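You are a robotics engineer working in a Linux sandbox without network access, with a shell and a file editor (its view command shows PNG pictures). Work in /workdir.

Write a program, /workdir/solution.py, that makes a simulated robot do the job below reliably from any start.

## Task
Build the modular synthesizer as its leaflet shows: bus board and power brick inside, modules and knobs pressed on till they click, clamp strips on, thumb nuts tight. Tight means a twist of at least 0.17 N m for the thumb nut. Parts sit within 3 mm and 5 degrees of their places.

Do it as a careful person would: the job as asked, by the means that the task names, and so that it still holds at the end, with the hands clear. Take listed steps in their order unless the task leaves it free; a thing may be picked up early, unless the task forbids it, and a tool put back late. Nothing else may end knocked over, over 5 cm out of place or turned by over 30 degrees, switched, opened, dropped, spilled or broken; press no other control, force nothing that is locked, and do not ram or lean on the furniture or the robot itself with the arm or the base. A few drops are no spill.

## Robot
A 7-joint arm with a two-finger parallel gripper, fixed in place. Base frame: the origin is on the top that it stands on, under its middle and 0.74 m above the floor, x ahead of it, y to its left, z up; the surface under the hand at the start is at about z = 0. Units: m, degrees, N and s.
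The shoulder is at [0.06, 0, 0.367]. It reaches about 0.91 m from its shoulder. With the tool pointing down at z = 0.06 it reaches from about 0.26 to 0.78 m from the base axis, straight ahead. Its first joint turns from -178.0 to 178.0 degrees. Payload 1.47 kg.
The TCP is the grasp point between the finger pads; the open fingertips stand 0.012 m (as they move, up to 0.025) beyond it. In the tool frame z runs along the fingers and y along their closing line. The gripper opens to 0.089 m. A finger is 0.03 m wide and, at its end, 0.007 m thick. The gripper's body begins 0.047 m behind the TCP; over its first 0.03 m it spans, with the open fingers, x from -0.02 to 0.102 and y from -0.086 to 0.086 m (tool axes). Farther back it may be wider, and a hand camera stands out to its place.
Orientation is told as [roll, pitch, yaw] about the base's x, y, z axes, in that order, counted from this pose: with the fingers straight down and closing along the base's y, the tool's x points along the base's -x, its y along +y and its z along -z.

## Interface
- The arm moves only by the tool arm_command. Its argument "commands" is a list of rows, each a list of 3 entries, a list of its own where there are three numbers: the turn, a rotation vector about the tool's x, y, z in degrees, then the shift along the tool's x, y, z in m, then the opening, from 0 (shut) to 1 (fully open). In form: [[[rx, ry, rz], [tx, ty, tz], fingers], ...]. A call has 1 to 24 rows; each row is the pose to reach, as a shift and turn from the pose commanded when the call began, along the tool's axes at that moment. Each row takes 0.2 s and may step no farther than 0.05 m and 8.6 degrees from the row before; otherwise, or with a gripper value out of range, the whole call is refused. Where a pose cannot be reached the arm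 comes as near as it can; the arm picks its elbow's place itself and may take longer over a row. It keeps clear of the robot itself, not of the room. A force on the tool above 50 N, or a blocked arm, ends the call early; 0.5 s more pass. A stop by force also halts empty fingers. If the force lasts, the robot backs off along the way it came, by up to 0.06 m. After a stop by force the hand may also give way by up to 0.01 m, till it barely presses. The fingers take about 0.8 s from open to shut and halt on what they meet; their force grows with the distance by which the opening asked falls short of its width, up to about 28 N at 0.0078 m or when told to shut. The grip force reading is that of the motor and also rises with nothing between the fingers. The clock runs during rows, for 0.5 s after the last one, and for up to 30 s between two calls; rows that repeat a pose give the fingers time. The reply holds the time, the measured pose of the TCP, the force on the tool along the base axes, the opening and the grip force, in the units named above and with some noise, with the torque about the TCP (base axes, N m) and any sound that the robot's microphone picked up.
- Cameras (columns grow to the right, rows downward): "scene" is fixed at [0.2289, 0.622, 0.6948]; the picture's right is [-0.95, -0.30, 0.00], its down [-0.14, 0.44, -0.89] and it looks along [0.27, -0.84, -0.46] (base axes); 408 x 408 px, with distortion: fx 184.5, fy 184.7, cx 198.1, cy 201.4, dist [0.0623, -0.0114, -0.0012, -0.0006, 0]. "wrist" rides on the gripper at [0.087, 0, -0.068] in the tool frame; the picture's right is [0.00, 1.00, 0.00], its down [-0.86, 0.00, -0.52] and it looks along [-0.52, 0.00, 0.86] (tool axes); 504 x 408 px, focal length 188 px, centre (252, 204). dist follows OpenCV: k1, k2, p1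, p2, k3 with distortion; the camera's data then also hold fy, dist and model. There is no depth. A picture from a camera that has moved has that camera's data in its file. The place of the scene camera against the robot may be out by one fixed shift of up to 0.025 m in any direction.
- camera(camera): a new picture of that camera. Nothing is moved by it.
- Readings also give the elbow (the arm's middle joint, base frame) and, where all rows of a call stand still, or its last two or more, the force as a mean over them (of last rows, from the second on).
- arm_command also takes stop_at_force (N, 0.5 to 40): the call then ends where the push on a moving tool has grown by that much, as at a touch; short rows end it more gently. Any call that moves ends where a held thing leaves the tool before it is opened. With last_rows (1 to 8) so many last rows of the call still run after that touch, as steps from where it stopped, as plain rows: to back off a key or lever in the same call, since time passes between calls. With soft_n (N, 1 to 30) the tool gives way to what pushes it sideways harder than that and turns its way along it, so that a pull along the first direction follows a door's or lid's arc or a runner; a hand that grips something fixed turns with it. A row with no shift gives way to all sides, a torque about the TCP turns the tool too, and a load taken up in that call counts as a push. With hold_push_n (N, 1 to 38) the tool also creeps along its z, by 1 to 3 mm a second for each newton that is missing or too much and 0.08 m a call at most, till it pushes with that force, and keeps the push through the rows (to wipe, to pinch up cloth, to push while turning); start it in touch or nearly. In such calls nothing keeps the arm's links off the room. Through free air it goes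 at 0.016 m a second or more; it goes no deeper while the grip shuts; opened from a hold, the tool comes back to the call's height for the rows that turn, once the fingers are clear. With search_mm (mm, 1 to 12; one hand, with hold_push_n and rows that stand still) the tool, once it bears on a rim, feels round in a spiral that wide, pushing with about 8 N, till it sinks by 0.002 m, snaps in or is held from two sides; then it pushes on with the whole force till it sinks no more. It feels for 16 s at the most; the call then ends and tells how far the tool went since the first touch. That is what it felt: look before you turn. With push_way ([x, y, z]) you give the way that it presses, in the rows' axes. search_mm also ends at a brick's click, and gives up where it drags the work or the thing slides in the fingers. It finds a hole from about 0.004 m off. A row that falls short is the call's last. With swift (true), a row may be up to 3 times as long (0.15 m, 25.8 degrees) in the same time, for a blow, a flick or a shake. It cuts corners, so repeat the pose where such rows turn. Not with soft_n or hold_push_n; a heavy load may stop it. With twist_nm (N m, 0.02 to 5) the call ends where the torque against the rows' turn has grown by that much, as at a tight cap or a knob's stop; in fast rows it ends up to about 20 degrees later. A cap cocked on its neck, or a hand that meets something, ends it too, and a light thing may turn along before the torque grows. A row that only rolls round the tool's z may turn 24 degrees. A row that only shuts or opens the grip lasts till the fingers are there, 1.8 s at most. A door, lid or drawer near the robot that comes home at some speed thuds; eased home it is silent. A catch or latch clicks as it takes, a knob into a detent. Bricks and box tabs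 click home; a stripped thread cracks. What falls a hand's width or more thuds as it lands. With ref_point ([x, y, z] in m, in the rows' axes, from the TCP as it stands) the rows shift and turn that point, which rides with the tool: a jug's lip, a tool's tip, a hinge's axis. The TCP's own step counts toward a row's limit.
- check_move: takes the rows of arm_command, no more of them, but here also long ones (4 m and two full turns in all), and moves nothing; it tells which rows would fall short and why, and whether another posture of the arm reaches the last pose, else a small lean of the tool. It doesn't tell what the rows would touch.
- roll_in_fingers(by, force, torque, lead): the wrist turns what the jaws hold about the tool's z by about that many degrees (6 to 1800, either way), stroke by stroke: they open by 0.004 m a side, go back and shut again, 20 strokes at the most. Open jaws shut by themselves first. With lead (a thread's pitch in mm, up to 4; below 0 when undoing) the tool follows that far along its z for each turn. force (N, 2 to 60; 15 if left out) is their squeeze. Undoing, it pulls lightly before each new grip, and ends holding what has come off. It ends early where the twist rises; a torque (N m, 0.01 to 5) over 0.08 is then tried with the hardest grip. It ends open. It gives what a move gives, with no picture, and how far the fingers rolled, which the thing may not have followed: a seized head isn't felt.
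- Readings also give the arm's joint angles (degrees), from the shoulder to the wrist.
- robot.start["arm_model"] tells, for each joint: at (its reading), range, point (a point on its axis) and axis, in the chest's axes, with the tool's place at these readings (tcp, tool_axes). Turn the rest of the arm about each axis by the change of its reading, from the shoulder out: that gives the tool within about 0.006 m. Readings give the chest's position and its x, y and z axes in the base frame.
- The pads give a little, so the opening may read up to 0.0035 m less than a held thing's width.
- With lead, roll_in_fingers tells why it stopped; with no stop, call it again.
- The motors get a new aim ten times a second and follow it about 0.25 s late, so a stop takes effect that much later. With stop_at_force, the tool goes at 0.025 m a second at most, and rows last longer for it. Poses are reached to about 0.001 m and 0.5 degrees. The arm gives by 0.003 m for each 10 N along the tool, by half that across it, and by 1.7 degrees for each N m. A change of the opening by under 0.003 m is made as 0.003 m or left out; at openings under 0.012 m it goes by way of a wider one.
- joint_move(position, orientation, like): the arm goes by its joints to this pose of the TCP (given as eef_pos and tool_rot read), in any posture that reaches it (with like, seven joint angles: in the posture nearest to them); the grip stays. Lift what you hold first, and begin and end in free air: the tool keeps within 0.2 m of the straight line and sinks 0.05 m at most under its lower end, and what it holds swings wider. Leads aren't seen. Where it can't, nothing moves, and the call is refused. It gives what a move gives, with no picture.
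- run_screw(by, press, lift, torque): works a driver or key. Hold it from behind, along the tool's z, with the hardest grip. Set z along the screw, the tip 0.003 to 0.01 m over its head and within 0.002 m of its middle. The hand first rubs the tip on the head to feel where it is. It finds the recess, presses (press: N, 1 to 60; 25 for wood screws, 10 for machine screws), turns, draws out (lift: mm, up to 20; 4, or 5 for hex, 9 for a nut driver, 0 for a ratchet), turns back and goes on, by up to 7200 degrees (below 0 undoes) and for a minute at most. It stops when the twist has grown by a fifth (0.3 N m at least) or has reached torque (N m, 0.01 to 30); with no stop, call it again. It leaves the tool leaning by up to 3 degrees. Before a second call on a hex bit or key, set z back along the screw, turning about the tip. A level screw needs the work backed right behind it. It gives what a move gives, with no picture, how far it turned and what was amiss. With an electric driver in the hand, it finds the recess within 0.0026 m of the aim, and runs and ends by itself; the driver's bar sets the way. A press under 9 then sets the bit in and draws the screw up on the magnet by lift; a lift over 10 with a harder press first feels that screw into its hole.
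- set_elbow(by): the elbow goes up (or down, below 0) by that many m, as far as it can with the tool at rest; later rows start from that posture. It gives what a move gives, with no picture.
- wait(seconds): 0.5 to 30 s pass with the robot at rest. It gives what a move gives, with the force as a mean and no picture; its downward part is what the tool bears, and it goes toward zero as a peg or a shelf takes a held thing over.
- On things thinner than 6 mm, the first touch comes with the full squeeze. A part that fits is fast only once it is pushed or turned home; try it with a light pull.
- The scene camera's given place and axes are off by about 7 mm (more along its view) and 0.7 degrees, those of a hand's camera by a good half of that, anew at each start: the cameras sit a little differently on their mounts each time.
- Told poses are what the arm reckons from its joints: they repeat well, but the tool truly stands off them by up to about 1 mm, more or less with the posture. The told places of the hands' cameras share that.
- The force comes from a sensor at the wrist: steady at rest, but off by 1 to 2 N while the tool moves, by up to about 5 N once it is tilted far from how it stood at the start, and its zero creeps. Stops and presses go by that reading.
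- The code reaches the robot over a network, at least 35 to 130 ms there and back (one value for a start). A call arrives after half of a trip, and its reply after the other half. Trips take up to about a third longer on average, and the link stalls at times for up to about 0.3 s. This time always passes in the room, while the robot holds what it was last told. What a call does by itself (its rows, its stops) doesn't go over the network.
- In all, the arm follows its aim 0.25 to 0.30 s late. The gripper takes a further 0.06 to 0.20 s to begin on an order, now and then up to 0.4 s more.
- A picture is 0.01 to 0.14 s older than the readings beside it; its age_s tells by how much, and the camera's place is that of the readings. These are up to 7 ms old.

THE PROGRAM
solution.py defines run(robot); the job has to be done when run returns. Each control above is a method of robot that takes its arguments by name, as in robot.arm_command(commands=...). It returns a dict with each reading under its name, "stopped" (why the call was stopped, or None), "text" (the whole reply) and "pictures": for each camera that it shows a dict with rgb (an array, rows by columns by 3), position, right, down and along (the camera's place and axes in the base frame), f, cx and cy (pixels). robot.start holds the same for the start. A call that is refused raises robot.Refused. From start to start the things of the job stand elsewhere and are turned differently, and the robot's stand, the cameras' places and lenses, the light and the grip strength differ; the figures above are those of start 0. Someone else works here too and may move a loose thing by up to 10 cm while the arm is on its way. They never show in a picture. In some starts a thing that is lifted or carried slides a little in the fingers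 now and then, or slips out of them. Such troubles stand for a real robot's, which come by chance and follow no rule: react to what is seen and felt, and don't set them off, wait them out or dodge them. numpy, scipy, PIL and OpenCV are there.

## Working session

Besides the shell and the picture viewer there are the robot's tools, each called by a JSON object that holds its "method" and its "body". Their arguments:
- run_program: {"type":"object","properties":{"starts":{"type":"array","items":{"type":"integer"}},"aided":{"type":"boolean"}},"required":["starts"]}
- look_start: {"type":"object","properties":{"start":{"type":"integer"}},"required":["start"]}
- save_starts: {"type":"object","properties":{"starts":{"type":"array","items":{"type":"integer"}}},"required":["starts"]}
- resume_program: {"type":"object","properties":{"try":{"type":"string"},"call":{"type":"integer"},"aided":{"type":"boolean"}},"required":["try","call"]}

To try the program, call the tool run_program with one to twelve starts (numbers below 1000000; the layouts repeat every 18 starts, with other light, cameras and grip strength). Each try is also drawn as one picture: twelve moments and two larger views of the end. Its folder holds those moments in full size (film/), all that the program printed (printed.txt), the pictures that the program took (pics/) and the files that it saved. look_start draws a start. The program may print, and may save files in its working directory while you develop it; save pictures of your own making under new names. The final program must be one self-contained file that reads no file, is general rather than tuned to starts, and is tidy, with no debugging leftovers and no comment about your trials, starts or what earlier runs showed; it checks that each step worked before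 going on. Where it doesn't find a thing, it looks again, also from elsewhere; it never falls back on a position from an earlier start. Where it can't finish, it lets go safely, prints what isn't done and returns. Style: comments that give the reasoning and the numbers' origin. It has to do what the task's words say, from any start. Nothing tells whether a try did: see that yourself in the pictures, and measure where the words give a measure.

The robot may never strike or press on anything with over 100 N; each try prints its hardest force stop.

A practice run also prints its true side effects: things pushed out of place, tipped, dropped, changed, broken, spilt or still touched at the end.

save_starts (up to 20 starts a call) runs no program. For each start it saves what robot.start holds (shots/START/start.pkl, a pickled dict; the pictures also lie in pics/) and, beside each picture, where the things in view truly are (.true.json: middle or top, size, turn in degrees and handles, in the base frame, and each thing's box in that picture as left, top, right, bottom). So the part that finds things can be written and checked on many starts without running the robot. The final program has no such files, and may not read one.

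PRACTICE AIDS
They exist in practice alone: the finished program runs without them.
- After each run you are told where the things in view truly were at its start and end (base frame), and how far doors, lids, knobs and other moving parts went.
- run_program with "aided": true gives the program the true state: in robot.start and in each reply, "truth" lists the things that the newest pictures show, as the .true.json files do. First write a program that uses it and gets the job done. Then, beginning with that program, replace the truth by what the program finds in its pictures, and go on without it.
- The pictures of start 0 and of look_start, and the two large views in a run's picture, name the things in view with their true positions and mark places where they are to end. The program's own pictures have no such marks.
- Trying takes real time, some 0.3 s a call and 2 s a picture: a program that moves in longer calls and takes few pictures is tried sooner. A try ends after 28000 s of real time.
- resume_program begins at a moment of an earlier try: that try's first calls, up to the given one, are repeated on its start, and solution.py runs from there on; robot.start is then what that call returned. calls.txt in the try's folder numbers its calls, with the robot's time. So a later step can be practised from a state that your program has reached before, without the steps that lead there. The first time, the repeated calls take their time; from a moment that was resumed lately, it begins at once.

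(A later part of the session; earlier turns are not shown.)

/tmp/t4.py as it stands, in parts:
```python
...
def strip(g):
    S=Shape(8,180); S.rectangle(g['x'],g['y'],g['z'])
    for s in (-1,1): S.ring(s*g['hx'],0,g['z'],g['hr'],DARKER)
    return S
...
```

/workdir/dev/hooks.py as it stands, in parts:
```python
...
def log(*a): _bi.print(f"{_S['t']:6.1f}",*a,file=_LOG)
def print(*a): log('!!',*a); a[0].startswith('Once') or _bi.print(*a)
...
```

```bash
cd /workdir && cat > dev/dr.py <<'EOF'
import sys,re,glob
from itertools import groupby
AB={'there is no way to take':'noway','is not where it was':'moved','is to be found':'notfound','did not get hold':'nohold','slipped out':'slip','does not go into':'nofit','not seen in its seat':'nosit','no free spot':'nospot','did not get over':'notover','out of reach':'oor','not be brought':'noaim','height of its seat':'height','did not click':'noclick','no place to look':'nolook','case is not':'nocase','fast in another':'fast','could not be fitted':'FAIL'}
for d in sorted(glob.glob('runs/'+sys.argv[1]+'*')):
    print('##',d); ev=[]
    for l in open(d+'/log.txt',errors='ignore'):
        t=l.split()[0] if l.split() else ''
        if '=== install' in l: name=re.sub(r' +',' ',l.split('install')[1].split('real')[0]).strip().replace('.',''); ev=[]; t0=t; odd=None
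        elif '!! DROP' in l: ev.append('DROP'+re.sub(r'\.\d| y.*','',l.split('DROP')[1].strip().split(' ',2)[2])+']'); odd=''
        elif '!! Once' in l or 'FAILED' in l:
            ev.append(next((v for k,v in AB.items() if k in l),l.strip()[-40:]))
        elif re.search(r' v\d+ ',l) and odd=='':
            m=re.search(r' (v\d+) \w+ ?(.*)',l); ev.append(m.group(1)+'{'+re.sub(r'\.\d|thumb |encoder |clamp |tilt ','',m.group(2))[:70]+'}'); odd=None
        elif ' take ' in l and 'tool on part' in l and '/' in l.split('take')[1][:12]: ev.append('T'+l.split('/')[1])
        if '=== done' in l or 'FAILED' in l:
            if ev: print(f"{t0}-{t} {name}:",*[k+(f"x{n}" if (n:=len(list(g)))>1 else '') for k,g in groupby(ev)])
EOF
python3 dev/dr.py 012 | cut -c1-330
```

```text
## runs/012_start0Traceback (most recent call last):
  File "/workdir/dev/dr.py", line 12, in <module>
    elif re.search(r' v\d+ ',l) and odd=='':
                                    ^^^
NameError: name 'odd' is not defined. Did you mean: 'ord'?
```

```bash
cd /workdir && sed -i "s/print('##',d); ev=\[\]/print('##',d); ev=[]; odd=None/" dev/dr.py && python3 dev/dr.py 012 | cut -c1-300
```

```text
## runs/012_start0
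68.1-113.0 power brick [ 0 -26 8]: DROP[-208 -103 119] slip v16{}
113.0-160.8 red module [-81 0 28]: DROP[-293 -132 144] slip v23{}
225.6-277.4 green module [41 0 28]: DROP[-154 -3 143] slip v38{}
318.2-425.0 clamp strip [ 0 58 50]: DROP[-48 -106 115] slip v49{} nowayx13 FAIL
425.0-488.9 clamp strip [ 0 -58 50]: nowayx14 FAIL
488.9-573.3 thumb nut [-122 58 58]: DROP[26 6 116] slip v88{} Thead moved
573.3-656.8 thumb nut [122 -58 58]: DROP[201 -56 119] slip v98{} nohold
743.4-1797.9 thumb nut [-122 -58 58]: nowayx3 Tside moved nowayx2 notfound Tside moved nowayx2 Tside moved Tside moved noway Tside moved FAIL
1872.8-1937.3 knob [-41 33 52]: DROP[193 -85 118] slip v232{}
1937.3-2018.9 knob [ 0 -33 52]: DROP[195 -77 120] slip v239{}
2018.9-2128.6 knob [ 0 33 52]: noway Thead noway
2128.6-3173.2 knob [41 33 52]: Thead moved oor noway oor Tside moved Thead moved notfound nowayx2 notfoundx2 Tside moved Tside moved noway FAIL
3173.2-4636.9 knob [81 33 52]: notfound Tside moved notfound Tside moved Tside moved Tside moved notfoundx5 Tside moved notfoundx2 FAIL
## runs/012_start2
46.0-1306.3 bus board [ 0 26 13]: DROP[-36 -49 120] slip v12{bus board 142 [-39 -99 13 y-3]} notfoundx13 FAIL
1331.3-1397.2 red module [-81 0 28]: DROP[-208 -66 142] slip v253{bus board 142 [-39 -99 12 y-2]}
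1562.0-1747.5 clamp strip [ 0 -58 50]: nohold Tside moved noway Tside nohold noway nohold Tside moved nowayx3 DROP[17 -73 119] slip v305{bus board 132 [-40 -91 12 y1] strip 180 [-10 -140 21 y0]} slip
1770.4-1831.1 thumb nut [122 -58 58]: DROP[157 -50 118] slip v320{bus board 132 [-40 -90 12 y1] strip 180 [0 -56 53 y-179]}
1831.1-1902.5 thumb nut [122 58 58]: DROP[350 22 121] slip v327{bus board 160 [-41 -98 9 y-1] strip 180 [-0 -57 53 y180]}
1902.5-3191.0 thumb nut [-122 -58 58]: notfoundx2 nowayx2 DROP[107 -72 119] slip v381{bus board 160 [-40 -98 10 y-1] strip 180 [0 -58 54 y-180] nut 35 [164 } noway moved Tside moved nohold noway Tside moved notfoundx3 FAIL
3280.3-3348.3 knob [-41 33 52]: DROP[235 -62 121] slip v471{bus board 160 [-40 -96 9 y-0] strip 180 [-0 -56 53 y-179] nut 35 [164 }
3387.9-4465.6 knob [ 0 33 52]: notfound nowayx2 Tside moved noway Tside moved Tside moved notfound noway Tside moved notfound nowayx2 Tside moved FAIL
4465.6-5832.7 knob [41 33 52]: notfoundx3 nowayx5 notfoundx2 noway notfound Tside moved noway FAIL
5832.7-6828.7 knob [81 33 52]: notfoundx3 noway notfoundx2 nowayx2 DROP[268 -26 122] slip v829{bus board 160 [-41 -97 9 y-0] strip 180 [-1 -56 53 y-179] nut 35 [163 } nowayx5 FAIL
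## runs/012_start4
48.7-1219.2 bus board [ 0 26 13]: DROP[-86 -149 124] slip v12{} notfoundx13 FAIL
1219.2-1257.1 power brick [ 0 -26 8]: slip
1287.8-1343.5 blue module [-41 0 28]: DROP[-298 -0 138] slip v260{}
1343.5-1419.6 yellow module [ 0 0 28]: DROP[-154 90 140] slip v271{}
1516.5-1560.7 clamp strip [ 0 -58 50]: DROP[3 -185 113] slip v293{}
1649.1-1725.5 thumb nut [122 58 58]: DROP[306 21 120] slip v309{}
1725.5-1826.6 thumb nut [-122 -58 58]: DROP[214 -65 120] slip v318{nut 90 [312 38 15 y-18]} nowayx13 FAIL
1826.6-1903.3 knob [-81 -33 52]: DROP[76 -64 118] slip v334{nut 90 [312 38 15 y-18]} noway
1903.3-3141.1 knob [-81 33 52]: DROP[207 -92 117] slip v344{knob 90 [216 -100 12 y10 T0]} Tside moved notfound nowayx2 Tside moved noway notfoundx2 Tside moved notfound Tside moved noway Tside moved FAIL
3141.1-3777.2 knob [-41 33 52]: noway Tside moved notfound nowayx6 Thead moved noway Tside moved Tside moved Tside moved FAIL
3777.2-4672.6 knob [ 0 -33 52]: noway notfound Tside moved Tside noway Tside moved nowayx3 notfoundx2
4672.6-5804.0 knob [ 0 33 52]: noway notfound noway notfound oor nowayx2 notfoundx2 Tside moved nowayx2 oor noway FAIL
5804.0-6782.8 knob [41 33 52]: nowayx3 Tside moved nowayx2 notfoundx2 noway notfoundx2 nowayx2 oor FAIL
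6782.8-8211.4 knob [81 33 52]: nolook noway notfoundx6 nowayx3 notfoundx3 FAIL
## runs/012_start8
48.9-94.3 bus board [ 0 26 13]: DROP[0 25 117] slip v12{}
94.3-138.4 power brick [ 0 -26 8]: DROP[-167 -112 119] slip v19{}
170.9-221.7 blue module [-41 0 28]: slip
221.7-1438.2 yellow module [ 0 0 28]: DROP[-165 -2 139] slip v37{yellow envelope module 79 [-222 -4 23 y11]} notfound moved notfound movedx2 notfoundx4 moved notfoundx3 FAIL
1469.9-1513.5 white module [81 0 28]: moved
1513.5-1633.4 clamp strip [ 0 58 50]: DROP[-34 5 115] slip v316{yellow envelope module 79 [-224 -4 24 y11]} noway Tside moved noway slip Tside nohold noway Tside moved Tside moved
1633.4-1715.8 clamp strip [ 0 -58 50]: noway Tside moved noway moved nowayx2 Tside moved Tside moved nowayx2 Tside moved nowayx3 FAIL
1715.8-1920.8 thumb nut [-122 58 58]: DROP[-108 52 118] slip v357{strip 90 [-29 139 7 y-15] yellow envelope module 79 [-221 -4 23 y11] n} Thead movedx2 nosit noway moved nosit nowayx7 FAIL
1920.8-2276.6 thumb nut [122 -58 58]: nowayx3 DROP[140 -44 119] slip v398{strip 90 [-30 140 7 y-15] yellow envelope module 79 [-222 -3 24 y11] n} nowayx2 moved nowayx3 moved nowayx2 Thead nohold FAIL
2276.6-2531.2 thumb nut [122 58 58]: nowayx3 Thead nohold noway Tside moved nowayx4 Tside moved noway Thead moved noway FAIL
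2531.2-2672.5 thumb nut [-122 -58 58]: noway Tside moved noway Thead moved noway Thead nohold nowayx8 FAIL
2672.5-2801.0 knob [-81 -33 52]: DROP[185 -57 119] slip v485{strip 90 [-30 140 7 y-15] yellow envelope module 79 [-222 -3 24 y11] n} Thead
2801.0-3100.5 knob [-81 33 52]: nowayx3 Tside moved noway Tside moved Tside moved noway Thead moved nowayx3 FAIL
3100.5-3494.1 knob [-41 33 52]: nowayx4 Tside moved Tside moved noway Tside moved nowayx5 Tside moved FAIL
3494.1-3633.4 knob [ 0 -33 52]: nowayx3 Tside moved Tside moved Tside moved nowayx4 Tside moved nowayx3 FAIL
3633.4-4114.3 knob [ 0 33 52]: noway Thead movedx2 nowayx3 Tside moved noway Thead moved nowayx3 Thead moved Thead moved FAIL
4114.3-4343.0 knob [41 33 52]: nowayx2 Tside moved Tside moved noway Tside moved noway Tside moved noway Tside moved nowayx3 Tside moved FAIL
4343.0-5141.9 knob [81 33 52]: Tside moved nowayx6 noaim nowayx5 FAIL
```

```bash
cd /workdir && for f in runs/0*/log.txt; do grep -a -B3 'left the tool' $f | grep -av 'case \|load \|confirm' | sed 's/  */ /g; s/F \[[^]]*\]//; s/w \([0-9.]*\) \[[^]]*\]/w\1/; s/stopped in//; s/the held thing//' | cut -c1-110 | tr '\n' '|' | sed 's/|--|/\n/g' | sed "s#^#${f:5:11} #" | grep -av 'DROP' | cut -c1-330; echo; done | grep -a . | head -30
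```

```text
008_start4/  349.2 #165 arm_9 [2.7 -183.3 43.2 y177.2 T0.6]  w26.0 | 350.6 #166 arm_2 [2.7 -183.3 43.2 y177.2 T0.6]  w16.0 | 354.3 #167 arm_17 [-22.9 57.3 115.2 y179.9 T0.4]  w0.0  row 16:  left the tool|
010_start18 1173.5 #409 arm_4 [127.3 59.9 117.7 y-150.0 T9.0]  w23.7 |1173.5 #410 v132 carry thumb nut tilt 180 [-169.9 58.0 5.9 y-120.1]|1175.0 #411 arm_4 [115.2 55.7 126.7 y-149.8 T10.9]  w0.0  row 4:  left the tool
010_start18 1202.8 #425 arm_9 [-142.7 61.1 87.1 y166.1 T10.0]  w34.0 |1204.3 #426 arm_2 [-142.5 61.1 87.0 y166.1 T10.0]  w23.9 |1206.8 #427 arm_10 [120.9 58.3 119.0 y180.0 T10.0]  w0.0  row 10:  left the tool
010_start18 1256.6 #452 arm_10 [83.9 54.8 93.2 y-133.9 T18.0]  w34.0 |1258.1 #453 arm_2 [83.2 55.4 93.3 y-133.9 T18.0]  w24.4 |1259.3 #454 arm_5 [122.4 59.4 120.1 y-134.8 T18.0]  w0.0  row 4:  left the tool
010_start18 1280.0 #464 arm_10 [84.2 53.2 95.7 y-149.0 T17.9]  w34.0 |1281.5 #465 arm_2 [84.9 53.9 95.8 y-149.0 T17.9]  w22.3 |1282.7 #466 arm_14 [72.3 54.3 119.0 y-148.1 T18.4]  w0.0  row 2:  left the tool
010_start18 1334.0 #492 arm_10 [81.6 51.4 88.6 y-133.8 T18.0]  w34.0 |1335.5 #493 arm_2 [81.4 51.4 88.7 y-133.8 T18.0]  w24.4 |1337.4 #494 arm_9 [120.4 58.2 118.5 y-179.9 T17.9]  w0.0  row 8:  left the tool|
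010_start22  389.2 #196 arm_10 [208.7 24.8 35.6 y-74.5 T10.2]  w34.3 | 390.6 #197 arm_2 [208.6 24.8 35.6 y-74.5 T10.2]  w23.8 | 392.1 #198 arm_22 [171.8 3.3 116.7 y-82.7 T9.9]  w0.0  row 4:  left the tool|
010_start28  308.9 #155 arm_10 [-24.8 -178.1 45.7 y178.2]  w26.1 | 310.4 #156 arm_2 [-24.7 -178.0 45.6 y178.2 T0.3]  w15.8 | 311.8 #157 arm_11 [-39.6 -102.8 115.9 y178.7]  w0.0  row 5:  left the tool|
012_start2/ 1706.8 #738 arm_10 [13.7 -141.8 47.6 y-0.5 T25.2]  w22.1 |1708.3 #739 arm_2 [13.7 -141.9 47.6 y-0.5 T25.2]  w16.0 |1712.7 #740 arm_24 [144.0 -191.9 118.1 y-117.9 T6.3]  w0.0  row 18:  left the tool|
012_start4/ 1228.8 #554 arm_10 [-236.7 -126.4 34.8 y-169.5]  w60.5 |1230.8 #555 arm_2 [-236.2 -125.8 34.7 y-169.4]  w50.0 |1232.3 #556 arm_18 [-212.5 -117.9 119.6 y-158.8]  w0.0  row 4:  left the tool|
012_start8/  180.2 #94 arm_10 [-296.4 2.9 55.1 y89.7]  w20.0 | 181.6 #95 arm_2 [-296.5 2.8 55.2 y89.7]  w10.1 | 183.3 #96 arm_12 [-239.5 -14.7 140.1 y89.8]  w0.0  row 5:  left the tool
012_start8/ 1559.6 #777 arm_9 [-45.7 -59.4 80.8 y8.5 T24.8]  w25.9 |1561.0 #778 arm_2 [-45.6 -59.5 80.7 y8.5 T24.8]  w16.0 |1564.0 #779 arm_24 [-106.5 53.5 119.2 y-49.5 T22.7]  w0.0  row 12:  left the tool|
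```

```bash
cd /workdir; ls; wc -l dev/src/*.py; cat dev/build.sh; cat dev/src/10_head.py dev/src/20_arm.py
```

```text
__pycache__
dev
pics
runs
shots
solution.py
start0
v
  122 dev/src/10_head.py
  218 dev/src/20_arm.py
  409 dev/src/30_vision.py
  177 dev/src/40_parts.py
  305 dev/src/45_scene.py
  374 dev/src/50_job.py
 1605 total
#!/bin/bash
# build.sh [dev|final] [extra file]
cd /workdir; cat dev/src/*.py > solution.py; [ "$1" != final ] && cat dev/hooks.py $2 >> solution.py; python3 -m py_compile solution.py && wc -l solution.py
"""Builds the modular synthesizer in the order of its leaflet.

All finding is done with the hand camera: wire models of the things are matched to the edges in
its pictures. Each part is looked at from two sides, taken, looked at again in the hand together
with the case, lowered till it touches, and checked by its height and by one more picture."""
from collections import namedtuple
from contextlib import suppress
from copy import copy
from itertools import islice, product

import cv2
import numpy as np
from scipy.optimize import least_squares
from scipy.spatial.transform import Rotation

MM = 1e-3
UP = np.array([0.0, 0.0, 1.0])


class Trouble(Exception):
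    """A step did not work out; the caller may look again and repeat it."""


# ----------------------------------------------------------------------------------------------
# Poses are 4 x 4 matrices, blocks are pairs of corners. Lengths are in mm, angles in degrees.
# ----------------------------------------------------------------------------------------------

def pose(axes=np.eye(3), place=(0, 0, 0)):
    T = np.eye(4)
    T[:3, :3], T[:3, 3] = axes, place
    return T


def shift(x=0.0, y=0.0, z=0.0):
    return pose(place=(x, y, z))


def turn(x=0.0, y=0.0, z=0.0):
    return pose(Rotation.from_rotvec([x, y, z], degrees=True).as_matrix())


def nudge(change):
    return shift(*change[:3]) @ turn(*change[3:])


def inv(T):
    return pose(T[:3, :3].T, -T[:3, :3].T @ T[:3, 3])


def apply(T, points):
    return np.asarray(points, float) @ T[:3, :3].T + T[:3, 3]


def turn_of(T):
    return Rotation.from_matrix(T[:3, :3]).as_rotvec(degrees=True)


def yaw_of(T):
    return np.degrees(np.arctan2(T[1, 0], T[0, 0]))


def tilt_of(T):
    return np.degrees(np.arccos(np.clip(T[2, 2], -1, 1)))


def wrap(angle):
    return (angle + 180) % 360 - 180


def norm(v):
    return np.linalg.norm(v, axis=-1)


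def unit(v):
    return v / np.maximum(norm(v), 1e-9)[..., None]


def gap(A, B):
    """Distance and angle between two poses."""
    return norm(A[:3, 3] - B[:3, 3]), norm(turn_of(inv(A) @ B))


def at_height(T, z):
    return shift(z=z - T[2, 3]) @ T


def levelled(T):
    return shift(*T[:3, 3]) @ turn(z=yaw_of(T))


def grounded(T):
    return at_height(levelled(T), 0)


def box(x, y, z):
    """A block as its least and greatest corner. A single number stands for plus and minus that."""
    return np.array([(-v, v) if np.isscalar(v) else sorted(v) for v in (x, y, z)], float).T


def lowest(T, blocks):
    return T[2, 3] + (blocks * T[2, :3]).min(1).sum(1).min()


def blocked(eye, points, blocks):
    """Which points lie behind one of the blocks, seen from the eye."""
    if not len(blocks):
        return np.zeros(len(points), bool)
    ray = (points - eye)[:, None, None, :]
    t = (np.asarray(blocks) - eye) / np.where(np.abs(ray) < 1e-9, 1e-9, ray)
    enter, leave = t.min(2).max(2), t.max(2).min(2)
    return ((enter < leave) & (enter < 1) & (leave > 0)).any(1)


def clearance(A, blocks_a, B, blocks_b):
    """The room between two sets of blocks, by separating axes; below zero where they overlap."""
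    T = inv(A) @ B
    R = T[:3, :3]
    axes = np.r_[np.eye(3), R.T, np.cross(np.eye(3)[:, None], R.T[None]).reshape(9, 3)]
    axes = unit(axes[norm(axes) > 0.01])
    between = apply(T, blocks_b.mean(1))[None] - blocks_a.mean(1)[:, None]
    reach = (np.ptp(blocks_a, axis=1) @ np.abs(axes).T)[:, None] + np.ptp(blocks_b, axis=1) @ np.abs(axes @ R).T
    return (np.abs(between @ axes.T) - reach / 2).max(2).min()


# ----------------------------------------------------------------------------------------------
# The arm
# ----------------------------------------------------------------------------------------------

DOWN = turn(y=180)          # the tool's axes at roll = pitch = yaw = 0
FULL_OPENING = 89.0
FINGER_HALF_WIDTH = 15.0
TRAVEL_HEIGHT = 88.0        # the highest thing on the way is a nut just set on its stud, 77 mm
STAND = np.array([box((-150, 132), 146, (0, 102)), box((-10, 130), 70, (0, 450))])      # and the column on it


def tip_reach(width):
    """How far the fingertips stand beyond the TCP: they swing on 55 mm links, from 12 mm
    when open to 25 mm when nearly shut."""
    return np.sqrt(55.0 ** 2 - (width / 2 - 9.0) ** 2) - 30.0


def hand(heading, lean=0.0):
    """The tool pointing down with its camera on the side `heading`, leaning about the jaws'
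    closing line so that the fingers point `lean` degrees toward the camera's side."""
    return turn(z=heading + 180) @ DOWN @ turn(y=lean)


def gripper_blocks(width):
    """The gripper's bulk in the tool frame. A finger is 7 mm thick at its end and gains 0.3 mm for
    each mm up to its knuckle. The last block is the camera with its bracket."""
    tip, half = tip_reach(width), width / 2
    blocks = [box(39, 60, (-260, -47))]
    for side in (-1, 1):
        for start, end, thickness in ((0, 7, 9), (7, 16, 11.5), (16, 36, 17), (36, 50, 26), (50, 85, 42)):
            blocks.append(box(FINGER_HALF_WIDTH, (side * half, side * (half + thickness)), (tip - end, tip - start)))
    return np.array(blocks + [box((39, 102), 45, (-100, -47))])


class Kinematics:
    """The chain of joints told in robot.start, to judge reach and to pick postures."""

    def __init__(self, start):
        model = start["arm_model"]
        chest = pose(np.array(start["chest axes"]).T, np.array(start["chest position"]) / MM)
        self.zero = np.radians(model["at"])
        self.limits = np.radians(model["range"])
        self.points = apply(chest, np.array(model["point"]) / MM)
        self.axes = unit(np.array(model["axis"]) @ chest[:3, :3].T)
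        axes = Rotation.from_matrix(np.array(model["tool_axes"]).T).as_matrix()
        self.tool = chest @ pose(axes, np.array(model["tcp"]) / MM)

    def polar(self, T):
        """Distance and bearing of a pose from the first joint's axis."""
        x, y = T[:2, 3] - self.points[0, :2]
        return np.hypot(x, y), np.degrees(np.arctan2(y, x))

    def roll(self, T):
        """About the last joint's angle at T; it is zero with the camera on the outer side."""
        return wrap(self.polar(T)[1] - yaw_of(T))

    def forward(self, q):
        T, points, axes = np.eye(4), [], []
        turns = Rotation.from_rotvec(self.axes * (q - self.zero)[:, None]).as_matrix()
        for R, point, axis in zip(turns, self.points, self.axes):
            points.append(apply(T, point))
            axes.append(T[:3, :3] @ axis)
            T = T @ pose(R, point - R @ point)
        return T @ self.tool, np.array(points), np.array(axes)

    def posture(self, T):
        """Joint angles for T with the elbow up. None where a joint would be near its end, or the
        wrist, which is some 80 mm thick, below the travel height."""
        low, high = self.limits[:, 0] + np.radians(6), self.limits[:, 1] - np.radians(6)
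        low[3] = np.radians(14)     # straighter than this the elbow gains under 5 mm and locks up
        q = np.radians([self.polar(T)[1], 15, 0, 110, 0, 55, self.roll(T)])
        mobility = np.array([1, 1, 0.3, 1, 1, 1, 1])    # joint 3 would swing the elbow sideways
        lever = 300.0                                    # mm per radian, to weigh turns with shifts
        for _ in range(30):
            tool, points, axes = self.forward(q)
            error = np.r_[T[:3, 3] - tool[:3, 3], lever * np.radians(turn_of(T @ inv(tool)))]
            if norm(error) < 0.3:
                return np.degrees(q) if points[5, 2] > TRAVEL_HEIGHT + 40 else None
            J = np.r_[np.cross(axes, tool[:3, 3] - points).T, lever * axes.T] * mobility
            step = mobility * (J.T @ np.linalg.solve(J @ J.T + 25 * np.eye(6), error))
            q = np.clip(q + step * min(1, 0.3 / np.abs(step).max()), low, high)
        return None

    def reaches(self, T):
        """The arm refuses poses in which its gripper, reckoned some 145 mm wide, meets its stand."""
        return clearance(T, gripper_blocks(62), np.eye(4), STAND) > 0 and self.posture(T) is not None

    def raised(self, T, by):
        """T higher up, and moved toward the middle of the arm's reach as far as that takes."""
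        distance, bearing = self.polar(T)
        way = turn(z=bearing)[:2, 0] * np.sign(450 - distance)
        options = [shift(*aside * way, by) @ T for aside in range(0, 90, 10)]
        return next(filter(self.reaches, options), options[0])


class Arm:
    """Moves the tool to poses in the base frame and keeps the newest readings."""

    def __init__(self, robot):
        self.robot = robot
        self.kin = Kinematics(robot.start)
        self.opening = FULL_OPENING
        self.load = None        # what is held: a Thing whose pose is in the tool frame
        self.clicks = 0
        self._read(robot.start)

    def _read(self, reply):
        axes = Rotation.from_euler("xyz", reply["tool_rot"], degrees=True).as_matrix()
        self.tool = pose(axes, np.array(reply["eef_pos"]) / MM) @ DOWN
        self.aim = self.tool
        self.width = reply["width"] / MM
        self.force = np.array(reply["ft_force"])
        self.joints = np.array(reply["joint angles"])
        self.stopped = bool(reply["stopped"])
        self.clicks += any(word in str(reply.get("heard")) for word in ("snap", "click"))

    def call(self, control, **arguments):
        try:
            reply = getattr(self.robot, control)(**arguments)
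        except self.robot.Refused as refusal:
            raise Trouble(f"{control} was refused: {refusal}") from None
        self._read(reply)
        return reply

    def send(self, poses, **options):
        """Rows count from the pose last commanded. That is not told and the readings scatter
        round it by some 0.3 mm, so it is carried along here and only eased toward them."""
        steps = [inv(self.aim) @ T for T in poses]
        rows = [[turn_of(step).round(4).tolist(), (step[:3, 3] * MM).round(6).tolist(),
                 float(min(self.opening / FULL_OPENING, 1))] for step in steps]
        self.call("arm_command", commands=rows, **options)
        distance, angle = gap(self.tool, poses[-1])
        arrived = distance < 2.5 and angle < 1.5 and not self.stopped
        if arrived and "hold_push_n" not in options:
            error = inv(poses[-1]) @ self.tool
            self.aim = poses[-1] @ nudge(0.25 * np.r_[error[:3, 3], turn_of(error)])
        return arrived

    def through(self, goals, steps=48.0, **options):
        """Straight lines through the goals, in rows of these lengths. True if it got to the end."""
        poses = [self.aim]
        for goal, step in zip(goals, np.broadcast_to(steps, len(goals))):
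            start = poses[-1]
            way = inv(start) @ goal
            count = int(max(norm(way[:3, 3]) / step, norm(turn_of(way)) / 8.0)) + 1
            poses += [start @ nudge(np.r_[way[:3, 3], turn_of(way)] * (k + 1) / count) for k in range(count)]
        return all(self.send(poses[k:k + 24], **options) for k in range(1, len(poses), 24))

    def grip(self, opening):
        self.opening = opening
        self.send([self.aim] * 2)

    def lower(self, goal, feel, beyond):
        """Comes straight down on the goal and up to `beyond` past it. True if it touched. Over the
        last `feel` mm it goes at 10 mm/s, so that the stop's lag of 0.25 s adds under 10 N."""
        feel = min(feel, max(self.aim[2, 3] - goal[2, 3], 0))
        self.through([at_height(goal, self.aim[2, 3]), shift(z=feel) @ goal, shift(z=-beyond) @ goal],
                     (48, 48, 2), stop_at_force=4)
        return self.stopped

    def headroom(self, T):
        """How high over the table the hand and its load are at the pose T."""
        low = lowest(T, gripper_blocks(self.opening))
        return min(low, lowest(T @ self.load.pose, self.load.shape.bulk)) if self.load else low

    def overhead(self, T, height=TRAVEL_HEIGHT):
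        """T raised, if need be, till the hand and its load are this high over the table."""
        missing = height - self.headroom(T)
        return self.kin.raised(T, missing) if missing > 1 else T

    def glide(self, goal):
        """Up, across and down to the goal. The way across follows a blend of the two postures,
        so the wrist turns the way round that it can go. True if it got there."""
        start, end = self.overhead(self.aim), self.overhead(goal)
        first, last = self.kin.posture(start), self.kin.posture(end)
        if last is None:
            raise Trouble("a pose is out of reach")
        first = self.joints if first is None else first
        count = int(max(gap(start, end)[0] / 38, np.abs(last - first).max() / 15)) + 1
        way = [start] if gap(start, self.aim)[0] > 1 else []
        for s in np.arange(1, count) / count:
            T = self.kin.forward(np.radians(first + s * (last - first)))[0]
            way.append(at_height(T, start[2, 3] + s * (end[2, 3] - start[2, 3])))
        return self.through(way + [end, goal, goal])

    def swing(self, goal):
        """Goes by the joints into the elbow-up posture at the goal, high above the table."""
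        posture = self.kin.posture(goal)
        if posture is None:
            raise Trouble("a pose is out of reach")
        angles = Rotation.from_matrix((goal @ DOWN)[:3, :3]).as_euler("xyz", degrees=True)
        self.call("joint_move", position=(goal[:3, 3] * MM).tolist(), orientation=angles.tolist(),
                  like=posture.tolist())

    def hop(self, goal):
        """Swings over the goal. On such a way the tool may sink by 50 mm, and a long load dips."""
        height = TRAVEL_HEIGHT + 50 + (self.load.shape.radius / 3 if self.load else 0)
        self.through([self.overhead(self.aim, height)])
        if not self.stopped and self.headroom(self.tool) > height - 25:
            with suppress(Trouble):
                self.swing(self.overhead(goal, height))

    def travel(self, goal):
        """Goes to the goal over all things on the bench. True if it got there. Left to itself the
        elbow drifts sideways, down toward the bench or into a joint's end; a hop sets that right."""
        upright = self.kin.posture(self.aim)
        drifted = upright is None or np.abs(upright - self.joints)[[0, 2, 4]].max() > 40
        self.stopped = False
        for by_joints in (drifted and gap(self.aim, goal)[0] > 100, True):
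            if by_joints:
                self.hop(goal)
            if not self.stopped and self.glide(goal):
                return True
            if self.stopped:
                break
        return False
```

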